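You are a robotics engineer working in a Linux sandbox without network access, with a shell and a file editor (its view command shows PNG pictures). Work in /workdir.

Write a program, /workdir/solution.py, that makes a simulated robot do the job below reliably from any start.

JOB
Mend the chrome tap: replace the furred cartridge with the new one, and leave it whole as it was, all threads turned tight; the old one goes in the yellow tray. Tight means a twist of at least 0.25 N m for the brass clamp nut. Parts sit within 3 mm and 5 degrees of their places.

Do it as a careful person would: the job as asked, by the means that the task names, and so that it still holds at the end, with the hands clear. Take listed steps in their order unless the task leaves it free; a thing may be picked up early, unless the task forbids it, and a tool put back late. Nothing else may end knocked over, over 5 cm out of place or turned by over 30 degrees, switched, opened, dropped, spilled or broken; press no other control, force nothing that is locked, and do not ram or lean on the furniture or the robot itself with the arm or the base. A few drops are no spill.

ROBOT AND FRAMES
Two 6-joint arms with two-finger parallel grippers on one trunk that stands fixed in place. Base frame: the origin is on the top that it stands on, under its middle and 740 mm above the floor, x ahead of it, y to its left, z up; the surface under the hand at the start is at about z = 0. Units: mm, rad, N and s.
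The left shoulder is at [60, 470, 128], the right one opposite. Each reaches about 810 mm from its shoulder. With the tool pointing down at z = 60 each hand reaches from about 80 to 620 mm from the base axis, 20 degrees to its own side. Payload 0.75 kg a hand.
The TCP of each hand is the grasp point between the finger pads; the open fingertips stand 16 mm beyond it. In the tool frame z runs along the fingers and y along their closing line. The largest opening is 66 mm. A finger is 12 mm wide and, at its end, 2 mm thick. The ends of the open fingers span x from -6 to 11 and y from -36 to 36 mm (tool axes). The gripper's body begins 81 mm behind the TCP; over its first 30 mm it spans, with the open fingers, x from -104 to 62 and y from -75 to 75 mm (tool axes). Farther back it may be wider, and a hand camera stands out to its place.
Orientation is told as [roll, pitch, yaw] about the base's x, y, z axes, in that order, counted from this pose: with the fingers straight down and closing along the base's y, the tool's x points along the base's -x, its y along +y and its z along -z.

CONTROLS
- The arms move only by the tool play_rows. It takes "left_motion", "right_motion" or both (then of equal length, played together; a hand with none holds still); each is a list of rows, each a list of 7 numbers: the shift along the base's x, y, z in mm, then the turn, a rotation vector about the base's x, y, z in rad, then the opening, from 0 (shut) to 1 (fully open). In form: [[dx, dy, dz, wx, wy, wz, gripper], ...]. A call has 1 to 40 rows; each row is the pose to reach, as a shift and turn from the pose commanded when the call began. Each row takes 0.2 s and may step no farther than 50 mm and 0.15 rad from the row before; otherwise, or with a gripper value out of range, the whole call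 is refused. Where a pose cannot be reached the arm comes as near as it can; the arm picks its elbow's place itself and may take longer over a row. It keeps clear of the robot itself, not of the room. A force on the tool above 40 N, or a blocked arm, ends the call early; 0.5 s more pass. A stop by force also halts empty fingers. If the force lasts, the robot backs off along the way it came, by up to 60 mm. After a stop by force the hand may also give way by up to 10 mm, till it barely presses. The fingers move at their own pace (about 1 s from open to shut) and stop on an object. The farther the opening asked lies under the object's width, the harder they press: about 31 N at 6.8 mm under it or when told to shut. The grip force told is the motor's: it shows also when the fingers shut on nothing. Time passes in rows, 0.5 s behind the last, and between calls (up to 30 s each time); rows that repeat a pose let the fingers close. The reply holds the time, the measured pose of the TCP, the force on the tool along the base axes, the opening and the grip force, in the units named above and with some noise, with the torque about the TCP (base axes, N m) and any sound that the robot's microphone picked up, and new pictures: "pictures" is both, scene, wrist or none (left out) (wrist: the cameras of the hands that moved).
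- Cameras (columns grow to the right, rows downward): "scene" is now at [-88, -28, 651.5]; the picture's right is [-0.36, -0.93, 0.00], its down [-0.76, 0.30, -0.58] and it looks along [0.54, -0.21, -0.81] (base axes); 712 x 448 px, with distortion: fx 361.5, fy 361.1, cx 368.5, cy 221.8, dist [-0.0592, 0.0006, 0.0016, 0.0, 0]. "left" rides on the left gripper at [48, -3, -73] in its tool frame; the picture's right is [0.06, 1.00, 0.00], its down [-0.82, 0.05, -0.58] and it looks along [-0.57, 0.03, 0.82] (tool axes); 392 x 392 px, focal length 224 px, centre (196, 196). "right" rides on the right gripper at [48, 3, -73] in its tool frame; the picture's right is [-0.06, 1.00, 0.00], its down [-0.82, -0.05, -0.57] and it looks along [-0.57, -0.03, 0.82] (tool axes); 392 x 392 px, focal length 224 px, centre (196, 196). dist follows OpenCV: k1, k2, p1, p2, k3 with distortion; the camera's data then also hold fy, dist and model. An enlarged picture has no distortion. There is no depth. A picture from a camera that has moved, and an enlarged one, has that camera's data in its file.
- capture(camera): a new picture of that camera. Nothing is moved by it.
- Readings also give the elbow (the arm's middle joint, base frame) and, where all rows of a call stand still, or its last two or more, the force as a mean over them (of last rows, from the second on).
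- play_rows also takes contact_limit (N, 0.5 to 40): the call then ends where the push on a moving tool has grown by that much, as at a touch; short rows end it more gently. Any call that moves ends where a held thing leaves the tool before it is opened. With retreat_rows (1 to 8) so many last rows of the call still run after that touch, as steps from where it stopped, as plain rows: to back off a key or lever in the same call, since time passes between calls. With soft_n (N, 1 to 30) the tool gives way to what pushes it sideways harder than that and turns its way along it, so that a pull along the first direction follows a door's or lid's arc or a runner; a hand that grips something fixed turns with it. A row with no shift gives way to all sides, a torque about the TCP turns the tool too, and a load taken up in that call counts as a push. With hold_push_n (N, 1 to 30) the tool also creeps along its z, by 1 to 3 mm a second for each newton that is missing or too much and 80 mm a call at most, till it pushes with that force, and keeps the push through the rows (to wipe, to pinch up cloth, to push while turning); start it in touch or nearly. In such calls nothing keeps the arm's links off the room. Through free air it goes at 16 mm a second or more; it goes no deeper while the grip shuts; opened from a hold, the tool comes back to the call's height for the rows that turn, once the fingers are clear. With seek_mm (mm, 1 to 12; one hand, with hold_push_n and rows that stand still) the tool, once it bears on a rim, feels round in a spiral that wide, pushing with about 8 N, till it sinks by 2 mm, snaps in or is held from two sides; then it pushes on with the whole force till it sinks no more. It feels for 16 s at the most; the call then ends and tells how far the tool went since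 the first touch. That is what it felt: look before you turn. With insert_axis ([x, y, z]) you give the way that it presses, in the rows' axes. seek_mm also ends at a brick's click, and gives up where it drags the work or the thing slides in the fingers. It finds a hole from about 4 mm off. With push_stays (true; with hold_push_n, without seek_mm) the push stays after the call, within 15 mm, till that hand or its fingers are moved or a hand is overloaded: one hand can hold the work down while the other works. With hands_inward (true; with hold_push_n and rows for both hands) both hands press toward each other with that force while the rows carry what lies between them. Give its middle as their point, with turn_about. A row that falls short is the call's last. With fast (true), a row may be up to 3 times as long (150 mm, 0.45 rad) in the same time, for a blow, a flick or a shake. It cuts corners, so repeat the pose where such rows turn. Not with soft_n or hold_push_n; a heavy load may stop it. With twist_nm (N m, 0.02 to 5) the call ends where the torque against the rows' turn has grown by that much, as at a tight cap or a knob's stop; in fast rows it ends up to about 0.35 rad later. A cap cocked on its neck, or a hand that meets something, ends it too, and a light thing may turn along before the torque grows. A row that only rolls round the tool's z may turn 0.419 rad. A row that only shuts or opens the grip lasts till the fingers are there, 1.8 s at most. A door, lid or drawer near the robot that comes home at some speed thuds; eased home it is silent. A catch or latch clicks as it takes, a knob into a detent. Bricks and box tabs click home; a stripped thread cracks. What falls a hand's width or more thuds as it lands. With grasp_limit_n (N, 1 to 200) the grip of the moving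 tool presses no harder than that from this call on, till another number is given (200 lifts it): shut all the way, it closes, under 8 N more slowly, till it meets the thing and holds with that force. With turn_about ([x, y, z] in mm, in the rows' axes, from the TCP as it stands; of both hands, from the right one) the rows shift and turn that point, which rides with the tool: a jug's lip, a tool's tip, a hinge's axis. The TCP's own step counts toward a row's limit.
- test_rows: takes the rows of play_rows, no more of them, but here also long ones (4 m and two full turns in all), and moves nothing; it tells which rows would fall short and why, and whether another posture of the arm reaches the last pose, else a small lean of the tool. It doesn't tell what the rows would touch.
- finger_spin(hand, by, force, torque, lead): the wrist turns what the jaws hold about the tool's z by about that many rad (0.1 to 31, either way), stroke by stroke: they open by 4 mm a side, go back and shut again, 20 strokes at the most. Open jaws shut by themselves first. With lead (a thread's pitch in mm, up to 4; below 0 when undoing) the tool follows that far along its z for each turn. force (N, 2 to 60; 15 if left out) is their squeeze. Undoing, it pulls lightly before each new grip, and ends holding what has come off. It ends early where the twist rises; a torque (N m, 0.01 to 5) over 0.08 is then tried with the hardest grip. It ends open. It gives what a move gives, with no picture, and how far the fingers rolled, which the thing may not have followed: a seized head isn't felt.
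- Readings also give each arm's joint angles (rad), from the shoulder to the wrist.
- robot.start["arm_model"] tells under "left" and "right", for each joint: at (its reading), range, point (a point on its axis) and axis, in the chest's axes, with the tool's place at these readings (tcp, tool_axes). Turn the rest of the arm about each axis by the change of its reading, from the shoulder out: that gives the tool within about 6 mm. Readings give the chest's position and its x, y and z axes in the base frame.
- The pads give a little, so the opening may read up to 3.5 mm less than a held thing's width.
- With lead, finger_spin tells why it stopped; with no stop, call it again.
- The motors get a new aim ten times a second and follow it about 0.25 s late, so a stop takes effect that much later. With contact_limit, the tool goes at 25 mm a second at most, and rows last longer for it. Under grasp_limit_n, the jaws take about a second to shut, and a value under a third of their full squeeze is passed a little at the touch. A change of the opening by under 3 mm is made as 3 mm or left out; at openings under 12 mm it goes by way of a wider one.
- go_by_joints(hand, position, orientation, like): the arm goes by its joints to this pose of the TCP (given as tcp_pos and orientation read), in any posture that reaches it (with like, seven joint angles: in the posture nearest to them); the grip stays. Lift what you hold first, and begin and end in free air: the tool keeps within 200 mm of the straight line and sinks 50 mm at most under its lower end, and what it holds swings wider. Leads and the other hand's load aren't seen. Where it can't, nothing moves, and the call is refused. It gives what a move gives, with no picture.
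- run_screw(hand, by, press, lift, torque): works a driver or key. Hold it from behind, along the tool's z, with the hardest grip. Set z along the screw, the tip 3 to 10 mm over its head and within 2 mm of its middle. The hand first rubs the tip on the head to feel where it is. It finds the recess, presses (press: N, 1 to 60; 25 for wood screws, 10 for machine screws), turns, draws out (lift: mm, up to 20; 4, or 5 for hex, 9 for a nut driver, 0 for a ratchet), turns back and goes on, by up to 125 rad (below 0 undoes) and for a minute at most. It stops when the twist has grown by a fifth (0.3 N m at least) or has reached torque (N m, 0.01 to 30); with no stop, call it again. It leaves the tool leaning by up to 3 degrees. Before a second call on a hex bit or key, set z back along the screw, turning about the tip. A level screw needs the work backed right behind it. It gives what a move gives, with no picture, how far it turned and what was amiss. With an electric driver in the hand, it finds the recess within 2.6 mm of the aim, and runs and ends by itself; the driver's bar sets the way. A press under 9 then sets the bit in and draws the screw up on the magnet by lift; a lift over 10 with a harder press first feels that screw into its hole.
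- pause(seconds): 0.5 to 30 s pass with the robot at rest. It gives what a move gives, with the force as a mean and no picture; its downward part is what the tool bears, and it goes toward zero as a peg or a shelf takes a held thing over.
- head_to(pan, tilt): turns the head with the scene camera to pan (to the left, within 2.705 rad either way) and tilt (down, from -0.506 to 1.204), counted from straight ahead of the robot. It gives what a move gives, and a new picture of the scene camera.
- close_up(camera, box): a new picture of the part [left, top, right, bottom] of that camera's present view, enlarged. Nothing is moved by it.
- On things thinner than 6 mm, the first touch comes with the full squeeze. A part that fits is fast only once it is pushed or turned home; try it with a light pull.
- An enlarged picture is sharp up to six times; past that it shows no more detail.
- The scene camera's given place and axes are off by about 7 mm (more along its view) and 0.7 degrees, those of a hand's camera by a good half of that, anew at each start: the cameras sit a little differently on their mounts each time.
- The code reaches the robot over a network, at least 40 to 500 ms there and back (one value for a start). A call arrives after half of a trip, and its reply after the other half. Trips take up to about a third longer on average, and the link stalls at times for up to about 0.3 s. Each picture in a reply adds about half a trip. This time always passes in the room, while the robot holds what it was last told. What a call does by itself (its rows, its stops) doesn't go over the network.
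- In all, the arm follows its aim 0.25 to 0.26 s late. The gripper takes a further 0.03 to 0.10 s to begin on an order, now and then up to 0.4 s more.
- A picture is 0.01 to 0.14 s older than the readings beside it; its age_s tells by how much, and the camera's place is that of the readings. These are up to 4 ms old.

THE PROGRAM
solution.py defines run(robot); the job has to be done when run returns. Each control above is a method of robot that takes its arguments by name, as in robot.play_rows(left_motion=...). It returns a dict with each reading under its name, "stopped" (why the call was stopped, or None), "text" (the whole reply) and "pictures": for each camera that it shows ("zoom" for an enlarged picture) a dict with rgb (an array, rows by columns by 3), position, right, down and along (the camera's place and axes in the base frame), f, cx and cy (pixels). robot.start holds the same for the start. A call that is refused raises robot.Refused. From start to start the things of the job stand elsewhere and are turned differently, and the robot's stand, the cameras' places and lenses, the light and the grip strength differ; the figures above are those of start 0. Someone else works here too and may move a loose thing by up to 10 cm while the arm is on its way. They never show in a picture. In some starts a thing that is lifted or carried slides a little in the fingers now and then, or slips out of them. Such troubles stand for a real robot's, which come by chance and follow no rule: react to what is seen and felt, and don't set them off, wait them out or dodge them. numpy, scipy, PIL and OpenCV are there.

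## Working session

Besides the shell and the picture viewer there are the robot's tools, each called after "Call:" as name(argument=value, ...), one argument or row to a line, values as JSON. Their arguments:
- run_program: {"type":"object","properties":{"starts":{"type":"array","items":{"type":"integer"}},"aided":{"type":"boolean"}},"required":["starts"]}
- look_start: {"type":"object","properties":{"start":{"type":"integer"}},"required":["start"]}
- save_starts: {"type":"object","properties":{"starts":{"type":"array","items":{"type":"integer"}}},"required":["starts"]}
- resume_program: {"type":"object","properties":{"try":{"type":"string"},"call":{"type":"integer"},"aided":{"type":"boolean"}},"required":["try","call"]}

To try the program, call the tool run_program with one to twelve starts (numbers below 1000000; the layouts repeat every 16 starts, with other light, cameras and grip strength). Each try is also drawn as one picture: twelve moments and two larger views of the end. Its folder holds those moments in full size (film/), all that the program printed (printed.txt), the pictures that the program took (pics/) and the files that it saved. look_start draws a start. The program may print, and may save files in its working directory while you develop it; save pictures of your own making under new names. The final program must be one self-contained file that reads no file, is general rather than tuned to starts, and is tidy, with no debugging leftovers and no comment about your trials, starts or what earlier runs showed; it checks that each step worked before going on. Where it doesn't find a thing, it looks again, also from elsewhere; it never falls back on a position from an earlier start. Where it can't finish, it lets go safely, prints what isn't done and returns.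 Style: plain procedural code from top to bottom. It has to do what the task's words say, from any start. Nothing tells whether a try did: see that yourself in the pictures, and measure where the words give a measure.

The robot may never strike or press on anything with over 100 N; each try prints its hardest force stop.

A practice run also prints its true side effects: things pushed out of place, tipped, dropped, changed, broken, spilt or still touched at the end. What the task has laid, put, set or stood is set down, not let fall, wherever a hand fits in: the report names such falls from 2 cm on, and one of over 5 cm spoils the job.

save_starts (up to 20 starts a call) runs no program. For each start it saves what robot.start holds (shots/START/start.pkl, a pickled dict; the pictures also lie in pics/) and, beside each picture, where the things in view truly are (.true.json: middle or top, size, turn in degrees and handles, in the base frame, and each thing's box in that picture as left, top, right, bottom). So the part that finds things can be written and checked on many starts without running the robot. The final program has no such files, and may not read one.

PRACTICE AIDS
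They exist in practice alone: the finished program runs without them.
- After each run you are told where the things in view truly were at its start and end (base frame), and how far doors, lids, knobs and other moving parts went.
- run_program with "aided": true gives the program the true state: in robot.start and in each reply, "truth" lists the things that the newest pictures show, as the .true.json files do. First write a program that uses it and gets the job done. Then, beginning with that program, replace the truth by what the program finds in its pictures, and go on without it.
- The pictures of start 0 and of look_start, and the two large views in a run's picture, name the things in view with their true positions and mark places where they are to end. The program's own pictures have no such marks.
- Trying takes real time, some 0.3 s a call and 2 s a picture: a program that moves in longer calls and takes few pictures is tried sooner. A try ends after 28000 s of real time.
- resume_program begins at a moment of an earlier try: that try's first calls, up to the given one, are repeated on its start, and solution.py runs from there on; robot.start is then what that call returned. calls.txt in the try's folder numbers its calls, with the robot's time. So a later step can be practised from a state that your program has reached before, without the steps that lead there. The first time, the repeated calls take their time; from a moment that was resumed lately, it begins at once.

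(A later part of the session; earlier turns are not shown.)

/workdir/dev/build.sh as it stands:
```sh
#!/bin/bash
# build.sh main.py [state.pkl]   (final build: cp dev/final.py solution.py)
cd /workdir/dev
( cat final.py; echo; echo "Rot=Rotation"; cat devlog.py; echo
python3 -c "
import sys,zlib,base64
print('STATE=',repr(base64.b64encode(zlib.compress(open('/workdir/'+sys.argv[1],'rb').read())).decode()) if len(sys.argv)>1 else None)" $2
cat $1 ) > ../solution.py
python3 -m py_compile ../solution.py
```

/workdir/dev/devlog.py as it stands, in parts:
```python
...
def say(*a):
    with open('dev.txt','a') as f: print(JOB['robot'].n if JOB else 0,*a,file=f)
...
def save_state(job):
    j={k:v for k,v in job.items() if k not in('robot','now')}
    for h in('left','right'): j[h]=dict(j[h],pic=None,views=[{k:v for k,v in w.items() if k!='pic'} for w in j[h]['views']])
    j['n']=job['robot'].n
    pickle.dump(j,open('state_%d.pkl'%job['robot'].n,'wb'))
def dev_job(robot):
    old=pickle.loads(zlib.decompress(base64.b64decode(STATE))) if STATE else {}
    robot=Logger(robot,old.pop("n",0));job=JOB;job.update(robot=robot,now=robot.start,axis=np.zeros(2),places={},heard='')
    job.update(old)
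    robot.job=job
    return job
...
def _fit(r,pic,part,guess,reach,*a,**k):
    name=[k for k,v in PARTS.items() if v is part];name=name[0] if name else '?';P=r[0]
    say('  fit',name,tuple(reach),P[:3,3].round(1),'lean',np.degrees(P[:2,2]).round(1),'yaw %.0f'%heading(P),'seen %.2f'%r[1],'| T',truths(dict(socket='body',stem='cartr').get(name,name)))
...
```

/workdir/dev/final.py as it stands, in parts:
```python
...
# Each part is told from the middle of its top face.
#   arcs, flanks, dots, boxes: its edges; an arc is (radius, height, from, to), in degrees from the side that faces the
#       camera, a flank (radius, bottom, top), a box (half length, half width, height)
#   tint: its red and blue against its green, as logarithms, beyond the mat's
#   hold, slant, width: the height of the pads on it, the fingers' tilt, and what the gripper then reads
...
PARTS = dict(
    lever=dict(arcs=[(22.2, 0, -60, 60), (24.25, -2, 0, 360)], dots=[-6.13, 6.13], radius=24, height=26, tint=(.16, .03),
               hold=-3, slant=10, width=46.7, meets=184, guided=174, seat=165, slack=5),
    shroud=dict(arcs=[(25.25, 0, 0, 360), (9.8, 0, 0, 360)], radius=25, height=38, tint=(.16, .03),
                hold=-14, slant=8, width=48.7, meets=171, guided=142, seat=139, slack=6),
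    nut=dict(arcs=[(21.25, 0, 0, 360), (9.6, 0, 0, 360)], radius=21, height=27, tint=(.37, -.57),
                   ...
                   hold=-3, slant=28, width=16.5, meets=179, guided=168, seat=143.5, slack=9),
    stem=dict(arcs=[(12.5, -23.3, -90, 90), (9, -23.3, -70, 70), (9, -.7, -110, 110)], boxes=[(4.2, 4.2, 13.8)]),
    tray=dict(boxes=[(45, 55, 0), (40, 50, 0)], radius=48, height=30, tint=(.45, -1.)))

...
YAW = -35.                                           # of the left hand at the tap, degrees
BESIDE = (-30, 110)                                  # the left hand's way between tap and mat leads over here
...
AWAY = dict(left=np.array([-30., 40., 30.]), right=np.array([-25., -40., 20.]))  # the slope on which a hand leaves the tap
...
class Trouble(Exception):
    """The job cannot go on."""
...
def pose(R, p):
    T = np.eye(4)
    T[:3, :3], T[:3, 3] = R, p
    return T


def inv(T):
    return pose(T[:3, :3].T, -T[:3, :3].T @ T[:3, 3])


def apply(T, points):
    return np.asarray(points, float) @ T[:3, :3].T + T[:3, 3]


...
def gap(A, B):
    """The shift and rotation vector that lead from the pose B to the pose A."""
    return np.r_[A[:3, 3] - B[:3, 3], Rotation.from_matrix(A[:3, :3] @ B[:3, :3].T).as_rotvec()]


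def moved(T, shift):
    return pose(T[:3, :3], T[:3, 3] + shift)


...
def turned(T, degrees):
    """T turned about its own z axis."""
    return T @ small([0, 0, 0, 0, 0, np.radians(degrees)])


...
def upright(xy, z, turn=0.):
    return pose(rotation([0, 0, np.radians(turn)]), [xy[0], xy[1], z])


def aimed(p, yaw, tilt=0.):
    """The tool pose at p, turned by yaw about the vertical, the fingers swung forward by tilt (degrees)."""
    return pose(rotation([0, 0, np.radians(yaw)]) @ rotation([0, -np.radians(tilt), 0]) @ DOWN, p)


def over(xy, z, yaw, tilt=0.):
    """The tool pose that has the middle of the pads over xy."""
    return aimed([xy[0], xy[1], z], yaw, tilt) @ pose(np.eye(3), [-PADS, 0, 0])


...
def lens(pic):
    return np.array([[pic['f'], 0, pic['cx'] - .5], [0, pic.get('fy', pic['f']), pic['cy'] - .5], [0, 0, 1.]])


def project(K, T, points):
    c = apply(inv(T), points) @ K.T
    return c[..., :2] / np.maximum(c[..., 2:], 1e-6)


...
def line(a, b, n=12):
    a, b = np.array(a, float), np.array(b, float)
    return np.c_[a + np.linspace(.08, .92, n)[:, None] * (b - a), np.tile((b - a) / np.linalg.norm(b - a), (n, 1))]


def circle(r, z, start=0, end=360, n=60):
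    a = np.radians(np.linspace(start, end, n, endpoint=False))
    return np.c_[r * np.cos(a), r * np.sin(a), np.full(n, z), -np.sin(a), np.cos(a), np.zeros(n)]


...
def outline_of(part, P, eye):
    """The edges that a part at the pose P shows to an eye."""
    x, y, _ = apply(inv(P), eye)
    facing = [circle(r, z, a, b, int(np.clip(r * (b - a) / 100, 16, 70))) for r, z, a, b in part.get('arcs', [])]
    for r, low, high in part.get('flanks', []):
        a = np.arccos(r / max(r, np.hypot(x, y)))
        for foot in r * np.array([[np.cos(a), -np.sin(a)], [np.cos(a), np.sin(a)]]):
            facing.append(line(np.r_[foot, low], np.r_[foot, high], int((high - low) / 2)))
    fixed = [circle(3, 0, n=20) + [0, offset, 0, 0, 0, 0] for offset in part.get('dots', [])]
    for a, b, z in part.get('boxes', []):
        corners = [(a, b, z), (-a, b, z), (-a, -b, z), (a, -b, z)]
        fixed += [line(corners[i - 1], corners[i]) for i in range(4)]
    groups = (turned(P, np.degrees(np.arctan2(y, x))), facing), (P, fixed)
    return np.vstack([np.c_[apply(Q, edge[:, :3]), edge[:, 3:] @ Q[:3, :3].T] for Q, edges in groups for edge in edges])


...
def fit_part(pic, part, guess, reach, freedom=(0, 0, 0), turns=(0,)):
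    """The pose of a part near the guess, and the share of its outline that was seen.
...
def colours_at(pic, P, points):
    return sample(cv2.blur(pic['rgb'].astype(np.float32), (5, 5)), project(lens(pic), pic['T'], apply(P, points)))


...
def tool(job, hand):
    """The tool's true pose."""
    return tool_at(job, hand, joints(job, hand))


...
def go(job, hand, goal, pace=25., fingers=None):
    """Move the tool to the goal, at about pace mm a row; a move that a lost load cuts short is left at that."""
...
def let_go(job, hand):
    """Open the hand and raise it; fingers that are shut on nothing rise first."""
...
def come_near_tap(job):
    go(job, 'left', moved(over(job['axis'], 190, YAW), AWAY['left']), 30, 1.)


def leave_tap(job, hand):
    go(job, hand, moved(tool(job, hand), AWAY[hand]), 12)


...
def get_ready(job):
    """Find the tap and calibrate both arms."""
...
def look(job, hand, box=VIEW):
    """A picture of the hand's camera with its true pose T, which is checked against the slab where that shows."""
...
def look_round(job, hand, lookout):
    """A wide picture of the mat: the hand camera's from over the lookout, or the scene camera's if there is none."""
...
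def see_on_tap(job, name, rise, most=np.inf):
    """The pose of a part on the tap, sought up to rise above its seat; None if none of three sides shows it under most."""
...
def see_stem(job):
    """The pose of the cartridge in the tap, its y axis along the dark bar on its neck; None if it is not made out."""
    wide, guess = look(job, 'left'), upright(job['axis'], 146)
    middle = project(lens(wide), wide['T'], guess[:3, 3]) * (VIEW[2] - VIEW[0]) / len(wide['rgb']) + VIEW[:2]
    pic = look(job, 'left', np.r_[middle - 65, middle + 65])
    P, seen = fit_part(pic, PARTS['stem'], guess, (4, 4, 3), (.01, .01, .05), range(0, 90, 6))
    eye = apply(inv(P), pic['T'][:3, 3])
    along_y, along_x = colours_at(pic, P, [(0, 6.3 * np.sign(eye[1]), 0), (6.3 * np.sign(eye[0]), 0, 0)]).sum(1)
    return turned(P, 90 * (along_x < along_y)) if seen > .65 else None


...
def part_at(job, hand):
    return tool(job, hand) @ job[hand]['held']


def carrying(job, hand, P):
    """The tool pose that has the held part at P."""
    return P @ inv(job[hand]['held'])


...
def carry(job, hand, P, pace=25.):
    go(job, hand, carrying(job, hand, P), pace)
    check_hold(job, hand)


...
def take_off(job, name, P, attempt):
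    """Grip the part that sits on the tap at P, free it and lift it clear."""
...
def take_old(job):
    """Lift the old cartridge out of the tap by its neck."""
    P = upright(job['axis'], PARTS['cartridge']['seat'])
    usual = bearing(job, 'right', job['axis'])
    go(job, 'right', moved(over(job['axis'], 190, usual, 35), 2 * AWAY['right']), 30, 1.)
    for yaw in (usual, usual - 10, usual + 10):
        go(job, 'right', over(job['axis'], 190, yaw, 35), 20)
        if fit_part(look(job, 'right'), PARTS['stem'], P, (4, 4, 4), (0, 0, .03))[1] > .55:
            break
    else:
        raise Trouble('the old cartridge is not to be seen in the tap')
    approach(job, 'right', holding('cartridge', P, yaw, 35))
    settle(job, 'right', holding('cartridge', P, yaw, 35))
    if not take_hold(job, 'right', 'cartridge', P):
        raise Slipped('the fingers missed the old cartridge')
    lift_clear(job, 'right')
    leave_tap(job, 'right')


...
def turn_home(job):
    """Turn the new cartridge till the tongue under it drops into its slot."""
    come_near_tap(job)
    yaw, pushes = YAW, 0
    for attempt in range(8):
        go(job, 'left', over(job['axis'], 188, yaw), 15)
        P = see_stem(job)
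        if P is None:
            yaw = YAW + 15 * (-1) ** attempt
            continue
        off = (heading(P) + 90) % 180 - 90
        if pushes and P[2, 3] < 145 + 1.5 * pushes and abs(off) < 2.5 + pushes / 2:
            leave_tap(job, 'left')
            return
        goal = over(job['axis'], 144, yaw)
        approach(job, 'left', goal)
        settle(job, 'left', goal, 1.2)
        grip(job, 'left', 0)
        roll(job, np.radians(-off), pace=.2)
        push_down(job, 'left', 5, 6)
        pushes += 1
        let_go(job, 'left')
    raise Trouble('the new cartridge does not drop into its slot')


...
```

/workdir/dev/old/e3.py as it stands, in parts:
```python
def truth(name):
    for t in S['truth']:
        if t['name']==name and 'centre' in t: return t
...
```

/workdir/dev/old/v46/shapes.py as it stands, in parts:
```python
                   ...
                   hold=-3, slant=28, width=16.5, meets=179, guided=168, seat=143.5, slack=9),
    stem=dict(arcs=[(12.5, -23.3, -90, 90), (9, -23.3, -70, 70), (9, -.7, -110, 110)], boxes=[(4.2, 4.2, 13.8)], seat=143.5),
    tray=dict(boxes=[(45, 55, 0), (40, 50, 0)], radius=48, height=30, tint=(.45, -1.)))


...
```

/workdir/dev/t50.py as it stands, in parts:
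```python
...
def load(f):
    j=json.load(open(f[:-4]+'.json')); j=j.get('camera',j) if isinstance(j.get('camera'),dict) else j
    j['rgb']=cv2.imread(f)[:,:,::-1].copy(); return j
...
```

```bash
cd /workdir/dev; for r in $(ls -d ../runs/0{39,40,46,49,55,58}_*); do sed -n "/== put_on nut/,/== [a-z]/p" $r/dev.txt | grep -A1 'push 8' | grep 'fit nut' | sed -E 's/.*\) \[ *\S+ +\S+ +([0-9.]+) *\] lean \[(.*)\] yaw.*seen (\S+) \| T +\[[0-9]+, -?[0-9]+, ([0-9]+)\].* t([0-9]+).*/\1:\4:\5/' | tr '\n' ' '; done; echo; grep -A14 "== put_on ring" ../runs/046_start14[5-7]/dev.txt ../runs/049_start14[6]/dev.txt | cut -c9-170 | head -0; for r in ../runs/046_* ../runs/049_* ../runs/055_*; do n=$(sed -n "/== put_on ring/,/== [a-z]/p" $r/dev.txt | grep -c 'push 8'); [ $n -gt 1 ] && sed -n "/== put_on ring/,/== [a-z]/p" $r/dev.txt | cut -c1-130; n=$(sed -n "/== put_on nut/,/== [a-z]/p" $r/dev.txt | grep -c 'push 8'); [ $n -gt 1 ] && sed -n "/== put_on nut/,/== [a-z]/p" $r/dev.txt | cut -c1-130; done
```

```text
137.5:124:0 138.1:124:0 138.2:124:0 138.1:124:0 137.6:124:1 137.1:124:0 137.8:124:0 137.:124:0 137.:124:0 138.4:124:0 138.2:124:0 138.5:124:0 138.3:124:0 138.3:124:0 137.9:124:0 137.7:124:0 137.8:124:0 137.7:124:0 138.6:124:0 137.8:124:0 137.3:124:0 136.9:124:0 136.6:124:0 136.9:124:0 138.1:124:0 137.8:124:0 137.8:124:0 137.6:124:0 137.7:124:0 137.4:124:0 137.8:124:0 138.3:124:0 137.5:124:0 137.4:124:0 137.3:124:0 137.2:124:0 137.7:124:0 137.4:124:0 137.4:124:0 137.3:124:0 137.6:124:0 137.7:124:0 138.5:124:0 137.6:124:0 138.3:124:0 137.6:124:0 137.4:124:0 137.9:124:0 136.8:124:0 138.:124:0 138.4:124:0 137.9:124:0 137.9:124:0 137.8:124:0 141.2:128:1 137.3:124:0 137.8:124:0 137.6:124:0 137.2:124:0 137.6:124:0 137.4:124:0 137.6:124:0 138.6:124:0 137.6:124:0 
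348 == put_on ring
352   fit ring (10, 2, 10) [-28.7  37.  208.3] lean [-0.3  0.8] yaw -35 seen 0.96 | T  [360, 78, 204] y-80 t0
352   held [5.7 0.1 7.8] yaw -35.1
356   fit ring (10, 2, 10) [  2.7  -0.9 175.6] lean [-0.5 -0.4] yaw -35 seen 0.95 | T  [391, 41, 172] y-79 t1
356   held [5.6 0.1 7.9] yaw -34.9
365   creep True 9 calls, miss [ 0.2 -0.3 -0.8] Fz 4.8
366 push 8  p [  4.8  -2.1 136.7] o [ -0.6  -5.6 -34.7] F [9.3, -12.9, 10.8] Tz 0.03 w 29.9 q6 0.30
368   fit ring (10, 2, 10) [  0.9   0.9 127.6] lean [ 1.5 -0.4] yaw -35 seen 0.81 | T  [389, 42, 125] y-79 t1
368   held [5.6 0.1 8.6] yaw -34.8
375   fit ring (0.7, 0.7, 8.4) [ -0.9   1.3 136.1] lean [-0.  0.] yaw -0 seen 0.81 | T  [389, 42, 125] y-80 t0
375 !! SLIPPED the ring does not sit on the tap as it should
376 == strip ring
421 == put_on ring
425   fit ring (10, 2, 10) [-30.7  38.5 210.2] lean [-0.4 -0.4] yaw -35 seen 0.97 | T  [358, 80, 206] y-79 t1
425   held [5.2 0.1 8. ] yaw -35.1
429   fit ring (10, 2, 10) [  2.9  -1.3 175. ] lean [-0.2 -0.4] yaw -35 seen 0.98 | T  [391, 40, 171] y-79 t1
429   held [5.2 0.1 7.9] yaw -34.7
440   creep True 11 calls, miss [-0.2 -0.4  1.7] Fz 4.3
441 push 8  p [  4.8  -1.9 136.6] o [ -0.6  -5.9 -34.8] F [9.1, -11.5, 10.9] Tz 0.05 w 29.9 q6 0.30
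443   fit ring (10, 2, 10) [  1.3   0.8 128. ] lean [1.3 0.1] yaw -35 seen 0.78 | T  [390, 42, 125] y-79 t1
443   held [5.2 0.1 8.3] yaw -35.0
450   fit ring (0.7, 0.7, 8.4) [ -0.8   1.4 136.6] lean [-0.  0.] yaw 0 seen 0.78 | T  [390, 42, 125] y-80 t0
450 !! SLIPPED the ring does not sit on the tap as it should
451 == strip ring
500 == put_on ring
504   fit ring (10, 2, 10) [-26.5  38.6 208.4] lean [0.3 0.6] yaw -35 seen 0.95 | T  [362, 80, 204] y-80 t0
504   held [4.1 0.1 7.8] yaw -34.7
508   fit ring (10, 2, 10) [  2.2  -0.9 175.4] lean [-0.6 -0.9] yaw -35 seen 0.98 | T  [390, 41, 172] y-81 t1
508   held [4.  0.1 8. ] yaw -35.0
518   creep True 10 calls, miss [-0.  -0.7  1.5] Fz 3.5
519 push 8  p [  4.1  -1.4 136.7] o [ -0.3  -5.8 -34.9] F [8.8, -12.3, 11.7] Tz 0.0 w 30.1 q6 0.30
521   fit ring (10, 2, 10) [  1.6   0.6 128. ] lean [ 1.3 -0.3] yaw -35 seen 0.74 | T  [390, 42, 125] y-81 t1
521   held [4.1 0.1 8.4] yaw -35.0
528   fit ring (0.7, 0.7, 8.4) [  1.4   0.6 129.1] lean [ 0. -0.] yaw -0 seen 0.82 | T  [390, 42, 125] y-81 t0
529 == refit nut
458 == put_on nut
462   fit nut (10, 2, 10) [-25.5  35.5 224. ] lean [ 0.2 -0.8] yaw -35 seen 0.95 | T  [263, 27, 210] y-110 t0
462   held [ 2.1  0.1 -6.9] yaw -35.0
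466   fit nut (10, 2, 10) [  1.4  -1.8 172.7] lean [ 0.2 -0.3] yaw -35 seen 0.94 | T  [291, -11, 159] y-110 t0
466   held [ 2.1  0.1 -7. ] yaw -35.2
485   creep True 19 calls, miss [-0.6  1.6 -2.3] Fz 10.8
486 push 8  p [  4.1  -3.5 134.7] o [ -0.3  -8.6 -35. ] F [4.7, -10.9, 10.6] Tz -0.03 w 39.9 q6 0.55
488   fit nut (10, 2, 10) [  2.   -1.6 141.2] lean [-0.3  0.7] yaw -35 seen 0.85 | T  [291, -11, 128] y-110 t1
488   held [ 2.   0.1 -6.9] yaw -35.1
495   fit nut (10, 2, 10) [  1.   -0.4 179.7] lean [0.  0.2] yaw -35 seen 0.94 | T  [290, -9, 166] y-110 t0
495   held [ 2.   0.2 -7. ] yaw -35.2
514   creep True 19 calls, miss [-0.8 -0.6  1.7] Fz 6.5
515 push 8  p [  3.6  -2.1 130.6] o [ -0.   -8.5 -35.2] F [3.7, -6.9, 10.5] Tz 0.0 w 39.9 q6 0.55
517   fit nut (10, 2, 10) [  1.   -0.4 137.3] lean [ 0.2 -0.1] yaw -35 seen 0.80 | T  [290, -9, 124] y-110 t0
517   held [ 1.9  0.1 -7. ] yaw -35.2
517 == tighten
```

```bash
cd /workdir/dev; python3 - <<'E'
s=open('final.py').read()
def rep(a,b):
    global s
    assert s.count(a)==1,a
    s=s.replace(a,b)
rep("""#   arcs, flanks, dots, boxes: its edges; an arc is (radius, height, from, to), in degrees from the side that faces the
#       camera, a flank (radius, bottom, top), a box (half length, half width, height)
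""","""#   arcs, flanks, dots, boxes, pairs: its edges; an arc is (radius, height, from, to), in degrees from the side that faces
#       the camera, a flank (radius, bottom, top), a box (half length, half width, height), a pair a line and its mirror image
""")
rep("""(9, -.7, -110, 110)], boxes=[(4.2, 4.2, 13.8)]),
""","""(9, -.7, -110, 110)], boxes=[(4.2, 4.2, 13.8)],
              pairs=[((1.3, 4.6, 0), (1.3, 8.1, 0)), ((-1.3, 4.6, 0), (-1.3, 8.1, 0)), ((-1.3, 8.1, 0), (1.3, 8.1, 0))]),
""")
rep("""    groups = (turned(P, np.degrees""","""    for a, b in np.array(part.get('pairs', [])):
        fixed += [line(a * mirror, b * mirror, max(8, int(np.linalg.norm(b - a) / 3))) for mirror in ([1, 1, 1], [1, -1, 1])]
    groups = (turned(P, np.degrees""")
rep("""    P, seen = fit_part(pic, PARTS['stem'], guess, (4, 4, 3), (.01, .01, .05), range(0, 90, 6))
    eye = apply(inv(P), pic['T'][:3, 3])
    along_y, along_x = colours_at(pic, P, [(0, 6.3 * np.sign(eye[1]), 0), (6.3 * np.sign(eye[0]), 0, 0)]).sum(1)
    return turned(P, 90 * (along_x < along_y)) if seen > .65 else None
""","""    P, seen = fit_part(pic, PARTS['stem'], guess, (1.5, 1.5, 3), (.015, .015, .05), range(0, 180, 6))
    return P if seen > .62 else None
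""")
rep("""        if fit_part(look(job, 'right'), PARTS['stem'], P, (4, 4, 4), (0, 0, .03))[1] > .55:
            break
    else:
        raise Trouble('the old cartridge is not to be seen in the tap')
""","""        shown, seen = fit_part(look(job, 'right'), dict(PARTS['stem'], pairs=[]), P, (4, 4, 4), (0, 0, .03))
        if seen > .55:
            break
    else:
        raise Trouble('the old cartridge is not to be seen in the tap')
    across = tool(job, 'right')[:3, 1]
    P = moved(P, across * (across @ gap(shown, P)[:3]))
""")
rep("""    for attempt in range(8):
        go(job, 'left', over(job['axis'], 188, yaw), 15)""","""    for attempt in range(12):
        go(job, 'left', over(job['axis'], 188, yaw), 15)""")
rep("""abs(off) < 2.5 + pushes / 2:""","""abs(off) < min(4.5, 2.5 + pushes / 2):""")
open('final.py','w').write(s)
E
sed -i "s/name=\[k for k,v in PARTS.items() if v is part\]/name=[k for k,v in PARTS.items() if v['arcs' if 'arcs' in v else 'boxes'] is part.get('arcs' if 'arcs' in v else 'boxes')]/" devlog.py
cat > drop.py <<'E'
def drop(job,name,s=None):
    h=PARTS[name]['height'];turn=0 if name=='lever' else YAW
    a=part_at(job,'left')[:3,3];way=np.array([a,a+AWAY['left'],[*BESIDE,165+h],[-60,170,120+h]])
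    s=np.random.uniform(.3,2.3) if s is None else s
    f=lambda s:np.array([np.interp(s,range(4),way[:,k]) for k in range(3)])
    if s>1: leave_tap(job,'left')
    p,q=f(s),f(s+.7)
    carry(job,'left',upright(p,p[2],turn),20)
    go(job,'left',carrying(job,'left',upright(q,max(q[2],190),turn)),15,1.)
    job['left']['load']=None;job['places'][name]=upright(q,q[2])
    say('DROP',name,round(s,2))
def true_of(job,name):
    t=[t for k,t in job['robot'].truth.items() if name in k and 'tray' not in k]
    return t[0] if t else None
def tap_xy(job):
    tr=job['robot'].start['truth'];tr=tr['things'] if isinstance(tr,dict) else tr
    return np.array([t for t in tr if t['name']=='plumbing job board' and 'centre' in t][0]['centre'][:2])+[40,0]
E
cat drop.py > e30.py; cat >> e30.py <<'E'
def run(robot):
    job=dev_job(robot);job['base']=np.eye(4);np.random.seed(None)
    get_ready(job)
    out=dict(bare=look_round(job,'left',None),drops=[],tap=tap_xy(job))
    for name in ('lever','shroud','nut'):
      try:
        come_near_tap(job);P=see_on_tap(job,name,0)
        if name!='lever': job['axis']=P[:2,3]
        take_off(job,name,P,0)
        drop(job,name)
        wide=look_round(job,'left',None);t=true_of(job,name)
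        if t is None: print(name,'gone');continue
        xy=np.array(t['centre'][:2])-out['tap'];print(name,xy,t['centre'][2],t['yaw'],t['tilt'])
        if name=='lever':
            a=np.radians(t['yaw']+90);xy=xy+33*np.array([np.cos(a),np.sin(a)])*(1 if t['tilt']<90 else -1)
        xy=xy+np.random.uniform(-8,8,2);pics=[]
        for yaw in (YAW-60,YAW,YAW+60):
            go(job,'left',aimed([*xy,195],yaw)@pose(np.eye(3),[60,0,0]),30);pics.append(look(job,'left'))
        out['drops'].append(dict(name=name,wide=wide,pics=pics,xy=xy,truth=t));job['places'][name]=upright(xy,35)
        save_state(job)
        pickle.dump(out,open('drops.pkl','wb'))
      except Trouble as e: print(name,e);let_go(job,'left')
E
./build.sh e30.py
```

```text
(no output)
```

Call:
run_program(
  starts=[170,171,172,173,174,175,176,177,178,179,180,181],
  aided=true,
)

```text
start 170: the program ran to its end; ended at 260 s after 181 calls; force stops 0; side effects: none; picture: runs/061_start170/film.png
truly, at the start (base frame, mm): new cartridge middle [364.0, -102.0, 49.0], turned 15.0 degrees; chrome shroud middle [390.0, 40.0, 120.0], turned -90.0 degrees; chrome tap lever middle [357.0, 40.0, 152.0], turned -90.0 degrees; yellow tray top [250.0, -175.0, 13.0], turned -90.0 degrees; yellow tray middle [250.0, -175.0, 24.0], turned -90.0 degrees; mixer tap body middle [344.0, 40.0, 62.0], turned -90.0 degrees; plumbing job board middle [350.0, 40.0, 14.0], turned -90.0 degrees; tap leaflet middle [620.0, 40.0, 133.0], turned -90.0 degrees
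truly, at the end (base frame, mm): new cartridge middle [364.0, -102.0, 49.0], turned 15.0 degrees; red thrust ring middle [389.0, 41.0, 125.0], turned -80.0 degrees; brass clamp nut middle [223.0, 619.0, 21.0], turned 103.0 degrees; chrome shroud middle [129.0, 271.0, 25.0], turned -167.0 degrees; chrome tap lever middle [426.0, 260.0, 22.0], turned 49.0 degrees; furred cartridge middle [389.0, 41.0, 118.0], turned -90.0 degrees; yellow tray top [250.0, -175.0, 13.0], turned -90.0 degrees; yellow tray middle [250.0, -175.0, 24.0], turned -90.0 degrees; mixer tap body middle [343.0, 41.0, 62.0], turned -90.0 degrees; plumbing job board middle [350.0, 40.0, 14.0], turned -90.0 degrees; tap leaflet middle [620.0, 40.0, 133.0], turned -90.0 degrees
lever [ 36. 220.] 22.0 49.0 180
shroud [-261.  231.] 25.0 -167.0 90
nut gone

start 171: the program ran to its end; ended at 300 s after 191 calls; force stops 0; side effects: none; picture: runs/061_start171/film.png
truly, at the start (base frame, mm): new cartridge middle [486.0, -128.0, 49.0], turned -165.0 degrees; chrome shroud middle [390.0, 40.0, 120.0], turned -90.0 degrees; chrome tap lever middle [357.0, 40.0, 152.0], turned -90.0 degrees; yellow tray top [250.0, -175.0, 13.0], turned -90.0 degrees; yellow tray middle [250.0, -175.0, 24.0], turned -90.0 degrees; mixer tap body middle [344.0, 40.0, 62.0], turned -90.0 degrees; plumbing job board middle [350.0, 40.0, 14.0], turned -90.0 degrees; tap leaflet middle [620.0, 40.0, 133.0], turned -90.0 degrees
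truly, at the end (base frame, mm): new cartridge middle [486.0, -128.0, 49.0], turned -165.0 degrees; red thrust ring middle [389.0, 41.0, 125.0], turned -48.0 degrees; brass clamp nut middle [332.0, 128.0, 38.0], turned -105.0 degrees; chrome shroud middle [417.0, 214.0, 28.0], turned 37.0 degrees; chrome tap lever middle [299.0, 152.0, 27.0], turned 39.0 degrees; furred cartridge middle [389.0, 41.0, 118.0], turned -90.0 degrees; yellow tray top [250.0, -175.0, 13.0], turned -90.0 degrees; mixer tap body middle [343.0, 41.0, 62.0], turned -90.0 degrees; plumbing job board middle [350.0, 40.0, 14.0], turned -90.0 degrees; yellow tray middle [250.0, -175.0, 24.0], turned -90.0 degrees; tap leaflet middle [620.0, 40.0, 133.0], turned -90.0 degrees
lever [-90. 111.] 27.0 37.0 90
shroud [ 27. 174.] 28.0 37.0 180
nut [-58.  88.] 38.0 -105.0 32

start 172: the program ran to its end; ended at 289 s after 193 calls; force stops 0; side effects: none; picture: runs/061_start172/film.png
truly, at the start (base frame, mm): new cartridge middle [358.0, -132.0, 49.0], turned -4.0 degrees; chrome shroud middle [290.0, 40.0, 120.0], turned -90.0 degrees; chrome tap lever middle [257.0, 40.0, 152.0], turned -90.0 degrees; yellow tray top [150.0, -175.0, 13.0], turned -90.0 degrees; mixer tap body middle [244.0, 40.0, 62.0], turned -90.0 degrees; plumbing job board middle [250.0, 40.0, 14.0], turned -90.0 degrees; yellow tray middle [150.0, -175.0, 24.0], turned -90.0 degrees; tap leaflet middle [524.0, 37.0, 133.0], turned -90.0 degrees
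truly, at the end (base frame, mm): new cartridge middle [358.0, -132.0, 49.0], turned -4.0 degrees; red thrust ring middle [290.0, 42.0, 125.0], turned -54.0 degrees; brass clamp nut middle [280.0, 230.0, 23.0], turned -129.0 degrees; chrome shroud middle [338.0, 157.0, 37.0], turned 39.0 degrees; chrome tap lever middle [203.0, 172.0, 22.0], turned -101.0 degrees; furred cartridge middle [290.0, 42.0, 118.0], turned -88.0 degrees; yellow tray top [150.0, -175.0, 13.0], turned -90.0 degrees; mixer tap body middle [244.0, 41.0, 62.0], turned -90.0 degrees; yellow tray middle [150.0, -175.0, 24.0], turned -90.0 degrees; plumbing job board middle [250.0, 40.0, 14.0], turned -90.0 degrees; tap leaflet middle [524.0, 37.0, 133.0], turned -90.0 degrees
lever [-88. 132.] 22.0 -101.0 10
shroud [-38.  66.] 48.0 99.0 180
nut [-10. 190.] 23.0 -129.0 180

start 173: the program ran to its end; ended at 274 s after 181 calls; force stops 0; side effects: tp nut on the floor; picture: runs/061_start173/film.png
truly, at the start (base frame, mm): new cartridge middle [477.0, -98.0, 49.0], turned -63.0 degrees; chrome shroud middle [390.0, 40.0, 120.0], turned -90.0 degrees; chrome tap lever middle [357.0, 40.0, 152.0], turned -90.0 degrees; yellow tray top [250.0, -175.0, 13.0], turned -90.0 degrees; mixer tap body middle [344.0, 40.0, 62.0], turned -90.0 degrees; plumbing job board middle [350.0, 40.0, 14.0], turned -90.0 degrees; yellow tray middle [250.0, -175.0, 24.0], turned -90.0 degrees; tap leaflet middle [621.0, 49.0, 133.0], turned -90.0 degrees
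truly, at the end (base frame, mm): new cartridge middle [477.0, -98.0, 49.0], turned -63.0 degrees; red thrust ring middle [390.0, 41.0, 125.0], turned -52.0 degrees; chrome shroud middle [381.0, 122.0, 48.0], turned -42.0 degrees; chrome tap lever middle [394.0, 308.0, 22.0], turned -137.0 degrees; furred cartridge middle [390.0, 41.0, 118.0], turned -89.0 degrees; yellow tray top [250.0, -175.0, 13.0], turned -90.0 degrees; yellow tray middle [250.0, -175.0, 24.0], turned -90.0 degrees; mixer tap body middle [344.0, 41.0, 62.0], turned -90.0 degrees; plumbing job board middle [350.0, 40.0, 14.0], turned -90.0 degrees; tap leaflet middle [621.0, 49.0, 133.0], turned -90.0 degrees
lever [  4. 268.] 22.0 -137.0 0
shroud [-9. 80.] 48.0 -40.0 0
nut gone

start 174: the program ran to its end; ended at 299 s after 206 calls; force stops 0; side effects: none; picture: runs/061_start174/film.png
truly, at the start (base frame, mm): new cartridge middle [390.0, -106.0, 49.0], turned -72.0 degrees; chrome shroud middle [390.0, 40.0, 120.0], turned -90.0 degrees; chrome tap lever middle [357.0, 40.0, 152.0], turned -90.0 degrees; yellow tray top [250.0, -175.0, 13.0], turned -90.0 degrees; yellow tray middle [250.0, -175.0, 24.0], turned -90.0 degrees; mixer tap body middle [344.0, 40.0, 62.0], turned -90.0 degrees; plumbing job board middle [350.0, 40.0, 14.0], turned -90.0 degrees; tap leaflet middle [620.0, 40.0, 133.0], turned -90.0 degrees
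truly, at the end (base frame, mm): new cartridge middle [390.0, -106.0, 49.0], turned -72.0 degrees; red thrust ring middle [389.0, 41.0, 125.0], turned -68.0 degrees; brass clamp nut middle [246.0, 90.0, 23.0], turned -132.0 degrees; chrome shroud middle [340.0, 77.0, 48.0], turned -83.0 degrees; chrome tap lever middle [344.0, 164.0, 22.0], turned -105.0 degrees; furred cartridge middle [389.0, 41.0, 118.0], turned -90.0 degrees; yellow tray top [250.0, -175.0, 13.0], turned -90.0 degrees; yellow tray middle [250.0, -175.0, 24.0], turned -90.0 degrees; plumbing job board middle [350.0, 40.0, 14.0], turned -90.0 degrees; mixer tap body middle [342.0, 41.0, 62.0], turned -90.0 degrees; tap leaflet middle [620.0, 40.0, 133.0], turned -90.0 degrees
lever [-48. 130.] 23.0 -118.0 25
shroud [-48.  37.] 48.0 -83.0 0
nut [-144.   50.] 23.0 -132.0 0

start 175: the program ran to its end; ended at 306 s after 197 calls; force stops 0; side effects: none; picture: runs/061_start175/film.png
truly, at the start (base frame, mm): new cartridge middle [367.0, -124.0, 49.0], turned -20.0 degrees; chrome shroud middle [390.0, 40.0, 120.0], turned -90.0 degrees; chrome tap lever middle [357.0, 40.0, 152.0], turned -90.0 degrees; yellow tray top [250.0, -175.0, 13.0], turned -90.0 degrees; yellow tray middle [250.0, -175.0, 24.0], turned -90.0 degrees; mixer tap body middle [344.0, 40.0, 62.0], turned -90.0 degrees; plumbing job board middle [350.0, 40.0, 14.0], turned -90.0 degrees; tap leaflet middle [623.0, 23.0, 133.0], turned -90.0 degrees
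truly, at the end (base frame, mm): new cartridge middle [367.0, -124.0, 49.0], turned -20.0 degrees; red thrust ring middle [389.0, 41.0, 125.0], turned -53.0 degrees; brass clamp nut middle [313.0, 240.0, 30.0], turned 158.0 degrees; chrome shroud middle [347.0, 87.0, 48.0], turned -89.0 degrees; chrome tap lever middle [312.0, 179.0, 22.0], turned -104.0 degrees; furred cartridge middle [389.0, 41.0, 118.0], turned -90.0 degrees; yellow tray top [250.0, -175.0, 13.0], turned -90.0 degrees; yellow tray middle [250.0, -175.0, 24.0], turned -90.0 degrees; mixer tap body middle [343.0, 41.0, 62.0], turned -90.0 degrees; plumbing job board middle [350.0, 40.0, 14.0], turned -90.0 degrees; tap leaflet middle [623.0, 23.0, 133.0], turned -90.0 degrees
lever [-81. 124.] 22.0 -90.0 13
shroud [-42.  47.] 48.0 -88.0 0
nut [-77. 200.] 30.0 158.0 90

start 176: the program ran to its end; ended at 289 s after 192 calls; force stops 0; side effects: none; picture: runs/061_start176/film.png
truly, at the start (base frame, mm): new cartridge middle [375.0, -184.0, 49.0], turned 120.0 degrees; chrome shroud middle [290.0, 40.0, 120.0], turned -90.0 degrees; chrome tap lever middle [257.0, 40.0, 152.0], turned -90.0 degrees; yellow tray top [150.0, -175.0, 13.0], turned -90.0 degrees; mixer tap body middle [244.0, 40.0, 62.0], turned -90.0 degrees; plumbing job board middle [250.0, 40.0, 14.0], turned -90.0 degrees; tap leaflet middle [520.0, 40.0, 133.0], turned -90.0 degrees; yellow tray middle [150.0, -175.0, 24.0], turned -90.0 degrees
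truly, at the end (base frame, mm): new cartridge middle [375.0, -184.0, 49.0], turned 120.0 degrees; red thrust ring middle [289.0, 41.0, 125.0], turned -56.0 degrees; brass clamp nut middle [238.0, 128.0, 43.0], turned 115.0 degrees; chrome shroud middle [328.0, 149.0, 39.0], turned -147.0 degrees; chrome tap lever middle [216.0, 177.0, 22.0], turned -98.0 degrees; furred cartridge middle [289.0, 41.0, 118.0], turned -90.0 degrees; yellow tray top [150.0, -175.0, 13.0], turned -90.0 degrees; mixer tap body middle [243.0, 41.0, 62.0], turned -90.0 degrees; plumbing job board middle [250.0, 40.0, 14.0], turned -90.0 degrees; yellow tray middle [150.0, -175.0, 24.0], turned -90.0 degrees; tap leaflet middle [520.0, 40.0, 133.0], turned -90.0 degrees
lever [-74. 137.] 22.0 -98.0 0
shroud [ 38. 109.] 39.0 -148.0 142
nut [-52.  88.] 43.0 115.0 180

start 177: the program ran to its end; ended at 247 s after 184 calls; force stops 0; side effects: none; picture: runs/061_start177/film.png
truly, at the start (base frame, mm): new cartridge middle [405.0, -91.0, 49.0], turned 173.0 degrees; chrome shroud middle [390.0, 40.0, 120.0], turned -90.0 degrees; chrome tap lever middle [357.0, 40.0, 152.0], turned -90.0 degrees; yellow tray top [250.0, -175.0, 13.0], turned -90.0 degrees; yellow tray middle [250.0, -175.0, 24.0], turned -90.0 degrees; mixer tap body middle [344.0, 40.0, 62.0], turned -90.0 degrees; plumbing job board middle [350.0, 40.0, 14.0], turned -90.0 degrees; tap leaflet middle [624.0, 48.0, 133.0], turned -90.0 degrees
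truly, at the end (base frame, mm): new cartridge middle [405.0, -91.0, 49.0], turned 173.0 degrees; red thrust ring middle [389.0, 41.0, 125.0], turned -56.0 degrees; brass clamp nut middle [233.0, 542.0, 21.0], turned -86.0 degrees; chrome shroud middle [365.0, 97.0, 48.0], turned -88.0 degrees; chrome tap lever middle [134.0, 196.0, 13.0], turned 125.0 degrees; furred cartridge middle [389.0, 41.0, 118.0], turned -90.0 degrees; yellow tray top [250.0, -175.0, 13.0], turned -90.0 degrees; yellow tray middle [250.0, -175.0, 24.0], turned -90.0 degrees; mixer tap body middle [343.0, 41.0, 62.0], turned -90.0 degrees; plumbing job board middle [350.0, 40.0, 14.0], turned -90.0 degrees; tap leaflet middle [624.0, 48.0, 133.0], turned -90.0 degrees
lever [-256.  156.] 13.0 125.0 180
shroud [-26.  57.] 48.0 -88.0 0
nut gone

start 178: the program ran to its end; ended at 260 s after 192 calls; force stops 0; side effects: none; picture: runs/061_start178/film.png
truly, at the start (base frame, mm): new cartridge middle [485.0, -90.0, 49.0], turned -7.0 degrees; chrome shroud middle [390.0, 40.0, 120.0], turned -90.0 degrees; chrome tap lever middle [357.0, 40.0, 152.0], turned -90.0 degrees; yellow tray top [250.0, -175.0, 13.0], turned -90.0 degrees; mixer tap body middle [344.0, 40.0, 62.0], turned -90.0 degrees; plumbing job board middle [350.0, 40.0, 14.0], turned -90.0 degrees; yellow tray middle [250.0, -175.0, 24.0], turned -90.0 degrees; tap leaflet middle [620.0, 40.0, 133.0], turned -90.0 degrees
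truly, at the end (base frame, mm): new cartridge middle [485.0, -90.0, 49.0], turned -7.0 degrees; red thrust ring middle [389.0, 41.0, 125.0], turned -56.0 degrees; brass clamp nut middle [364.0, 193.0, 30.0], turned 140.0 degrees; chrome shroud middle [390.0, 241.0, 34.0], turned 166.0 degrees; chrome tap lever middle [326.0, 119.0, 42.0], turned -89.0 degrees; furred cartridge middle [389.0, 41.0, 118.0], turned -90.0 degrees; yellow tray top [250.0, -175.0, 13.0], turned -90.0 degrees; mixer tap body middle [342.0, 41.0, 62.0], turned -90.0 degrees; plumbing job board middle [350.0, 40.0, 14.0], turned -90.0 degrees; yellow tray middle [250.0, -175.0, 24.0], turned -90.0 degrees; tap leaflet middle [620.0, 40.0, 133.0], turned -90.0 degrees
lever [-63.  78.] 42.0 -88.0 0
shroud [-25. 201.] 34.0 135.0 90
nut [-26. 153.] 30.0 140.0 90

start 179: the program ran to its end; ended at 289 s after 199 calls; force stops 0; side effects: none; picture: runs/061_start179/film.png
truly, at the start (base frame, mm): new cartridge middle [335.0, -122.0, 49.0], turned -19.0 degrees; chrome shroud middle [390.0, 40.0, 120.0], turned -90.0 degrees; chrome tap lever middle [357.0, 40.0, 152.0], turned -90.0 degrees; yellow tray top [250.0, -175.0, 13.0], turned -90.0 degrees; yellow tray middle [250.0, -175.0, 24.0], turned -90.0 degrees; mixer tap body middle [344.0, 40.0, 62.0], turned -90.0 degrees; plumbing job board middle [350.0, 40.0, 14.0], turned -90.0 degrees; tap leaflet middle [620.0, 40.0, 133.0], turned -90.0 degrees
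truly, at the end (base frame, mm): new cartridge middle [335.0, -122.0, 49.0], turned -19.0 degrees; red thrust ring middle [389.0, 41.0, 125.0], turned -49.0 degrees; brass clamp nut middle [282.0, 145.0, 30.0], turned -97.0 degrees; chrome shroud middle [381.0, 247.0, 28.0], turned 46.0 degrees; chrome tap lever middle [313.0, 169.0, 22.0], turned -105.0 degrees; furred cartridge middle [389.0, 41.0, 118.0], turned -90.0 degrees; yellow tray top [250.0, -175.0, 13.0], turned -90.0 degrees; mixer tap body middle [342.0, 42.0, 62.0], turned -90.0 degrees; plumbing job board middle [350.0, 40.0, 14.0], turned -90.0 degrees; yellow tray middle [250.0, -175.0, 24.0], turned -90.0 degrees; tap leaflet middle [620.0, 40.0, 133.0], turned -90.0 degrees
lever [-76. 124.] 22.0 -97.0 14
shroud [ -8. 207.] 28.0 46.0 180
nut [-108.  105.] 30.0 -97.0 90

start 180: the program ran to its end; ended at 305 s after 179 calls; force stops 0; side effects: tp nut on the floor; picture: runs/061_start180/film.png
truly, at the start (base frame, mm): new cartridge middle [456.0, -102.0, 49.0], turned -109.0 degrees; chrome shroud middle [390.0, 40.0, 120.0], turned -90.0 degrees; chrome tap lever middle [357.0, 40.0, 152.0], turned -90.0 degrees; yellow tray top [250.0, -175.0, 13.0], turned -90.0 degrees; yellow tray middle [250.0, -175.0, 24.0], turned -90.0 degrees; mixer tap body middle [344.0, 40.0, 62.0], turned -90.0 degrees; plumbing job board middle [350.0, 40.0, 14.0], turned -90.0 degrees; tap leaflet middle [620.0, 40.0, 133.0], turned -90.0 degrees
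truly, at the end (base frame, mm): new cartridge middle [456.0, -102.0, 49.0], turned -109.0 degrees; red thrust ring middle [390.0, 41.0, 125.0], turned -54.0 degrees; chrome shroud middle [356.0, 113.0, 48.0], turned -70.0 degrees; chrome tap lever middle [424.0, 290.0, 22.0], turned 5.0 degrees; furred cartridge middle [389.0, 41.0, 118.0], turned -90.0 degrees; yellow tray top [250.0, -175.0, 13.0], turned -90.0 degrees; yellow tray middle [250.0, -175.0, 24.0], turned -90.0 degrees; mixer tap body middle [343.0, 41.0, 62.0], turned -90.0 degrees; plumbing job board middle [350.0, 40.0, 14.0], turned -90.0 degrees; tap leaflet middle [620.0, 40.0, 133.0], turned -90.0 degrees
lever [ 34. 250.] 22.0 5.0 180
shroud [-32.  64.] 48.0 -88.0 0
nut gone

start 181: the program ran to its end; ended at 341 s after 198 calls; force stops 0; side effects: none; picture: runs/061_start181/film.png
truly, at the start (base frame, mm): new cartridge middle [370.0, -169.0, 49.0], turned -136.0 degrees; chrome shroud middle [290.0, -10.0, 120.0], turned -90.0 degrees; chrome tap lever middle [257.0, -10.0, 152.0], turned -90.0 degrees; yellow tray top [150.0, -225.0, 13.0], turned -90.0 degrees; mixer tap body middle [244.0, -10.0, 62.0], turned -90.0 degrees; plumbing job board middle [250.0, -10.0, 14.0], turned -90.0 degrees; yellow tray middle [150.0, -225.0, 24.0], turned -90.0 degrees; tap leaflet middle [520.0, -10.0, 133.0], turned -90.0 degrees
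truly, at the end (base frame, mm): new cartridge middle [370.0, -169.0, 49.0], turned -136.0 degrees; red thrust ring middle [289.0, -9.0, 125.0], turned -54.0 degrees; brass clamp nut middle [223.0, 136.0, 23.0], turned 47.0 degrees; chrome shroud middle [290.0, 177.0, 28.0], turned 32.0 degrees; chrome tap lever middle [209.0, 191.0, 22.0], turned 118.0 degrees; furred cartridge middle [289.0, -8.0, 118.0], turned -90.0 degrees; yellow tray top [150.0, -225.0, 13.0], turned -90.0 degrees; mixer tap body middle [243.0, -8.0, 62.0], turned -90.0 degrees; plumbing job board middle [250.0, -10.0, 14.0], turned -90.0 degrees; yellow tray middle [150.0, -225.0, 24.0], turned -90.0 degrees; tap leaflet middle [520.0, -10.0, 133.0], turned -90.0 degrees
lever [-85. 199.] 22.0 99.0 180
shroud [  0. 187.] 28.0 32.0 180
nut [-67. 146.] 23.0 47.0 180
```

```bash
cd /workdir/dev; cat > fd.py <<'E'
import pickle,glob,sys,time
exec(open('/workdir/dev/final.py').read())
np.set_printoptions(precision=1,suppress=True,linewidth=200)
D=[]
for f in sorted(glob.glob('/workdir/runs/061_*/drops.pkl')):
    o=pickle.load(open(f,'rb'))
    for d in o['drops']: D.append(dict(d,id=f.split('start')[1][:3],bare=o['bare'],tap=o['tap']))
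def crop(pic,mid3,size=140,out=196,pts=None):
    mid=project(lens(pic),pic['T'],mid3);k=out/size
    im=cv2.resize(cv2.getRectSubPix(pic['rgb'][:,:,::-1].copy(),(size,size),tuple(map(float,mid))),(out,out),interpolation=cv2.INTER_CUBIC)
    for q in ([] if pts is None else pts): cv2.circle(im,tuple(np.round((q-mid+size/2)*k).astype(int).tolist()),0,(0,255,0),-1)
    return im
def grid_out(ims,cols,out='/workdir/chk.png'):
    while len(ims)%cols: ims.append(0*ims[0])
    cv2.imwrite(out,np.vstack([np.hstack(ims[i:i+cols]) for i in range(0,len(ims),cols)]))
E
python3 - <<'E'
exec(open('fd.py').read())
ims=[]
for d in D:
    if d['name']=='lever':
        for p in d['pics']:
            ims.append(crop(p,[*d['xy'],30],240,232));cv2.putText(ims[-1],d['id'],(1,13),0,.5,(0,255,255),1)
grid_out(ims,6)
E
```

```text
(no output)
```

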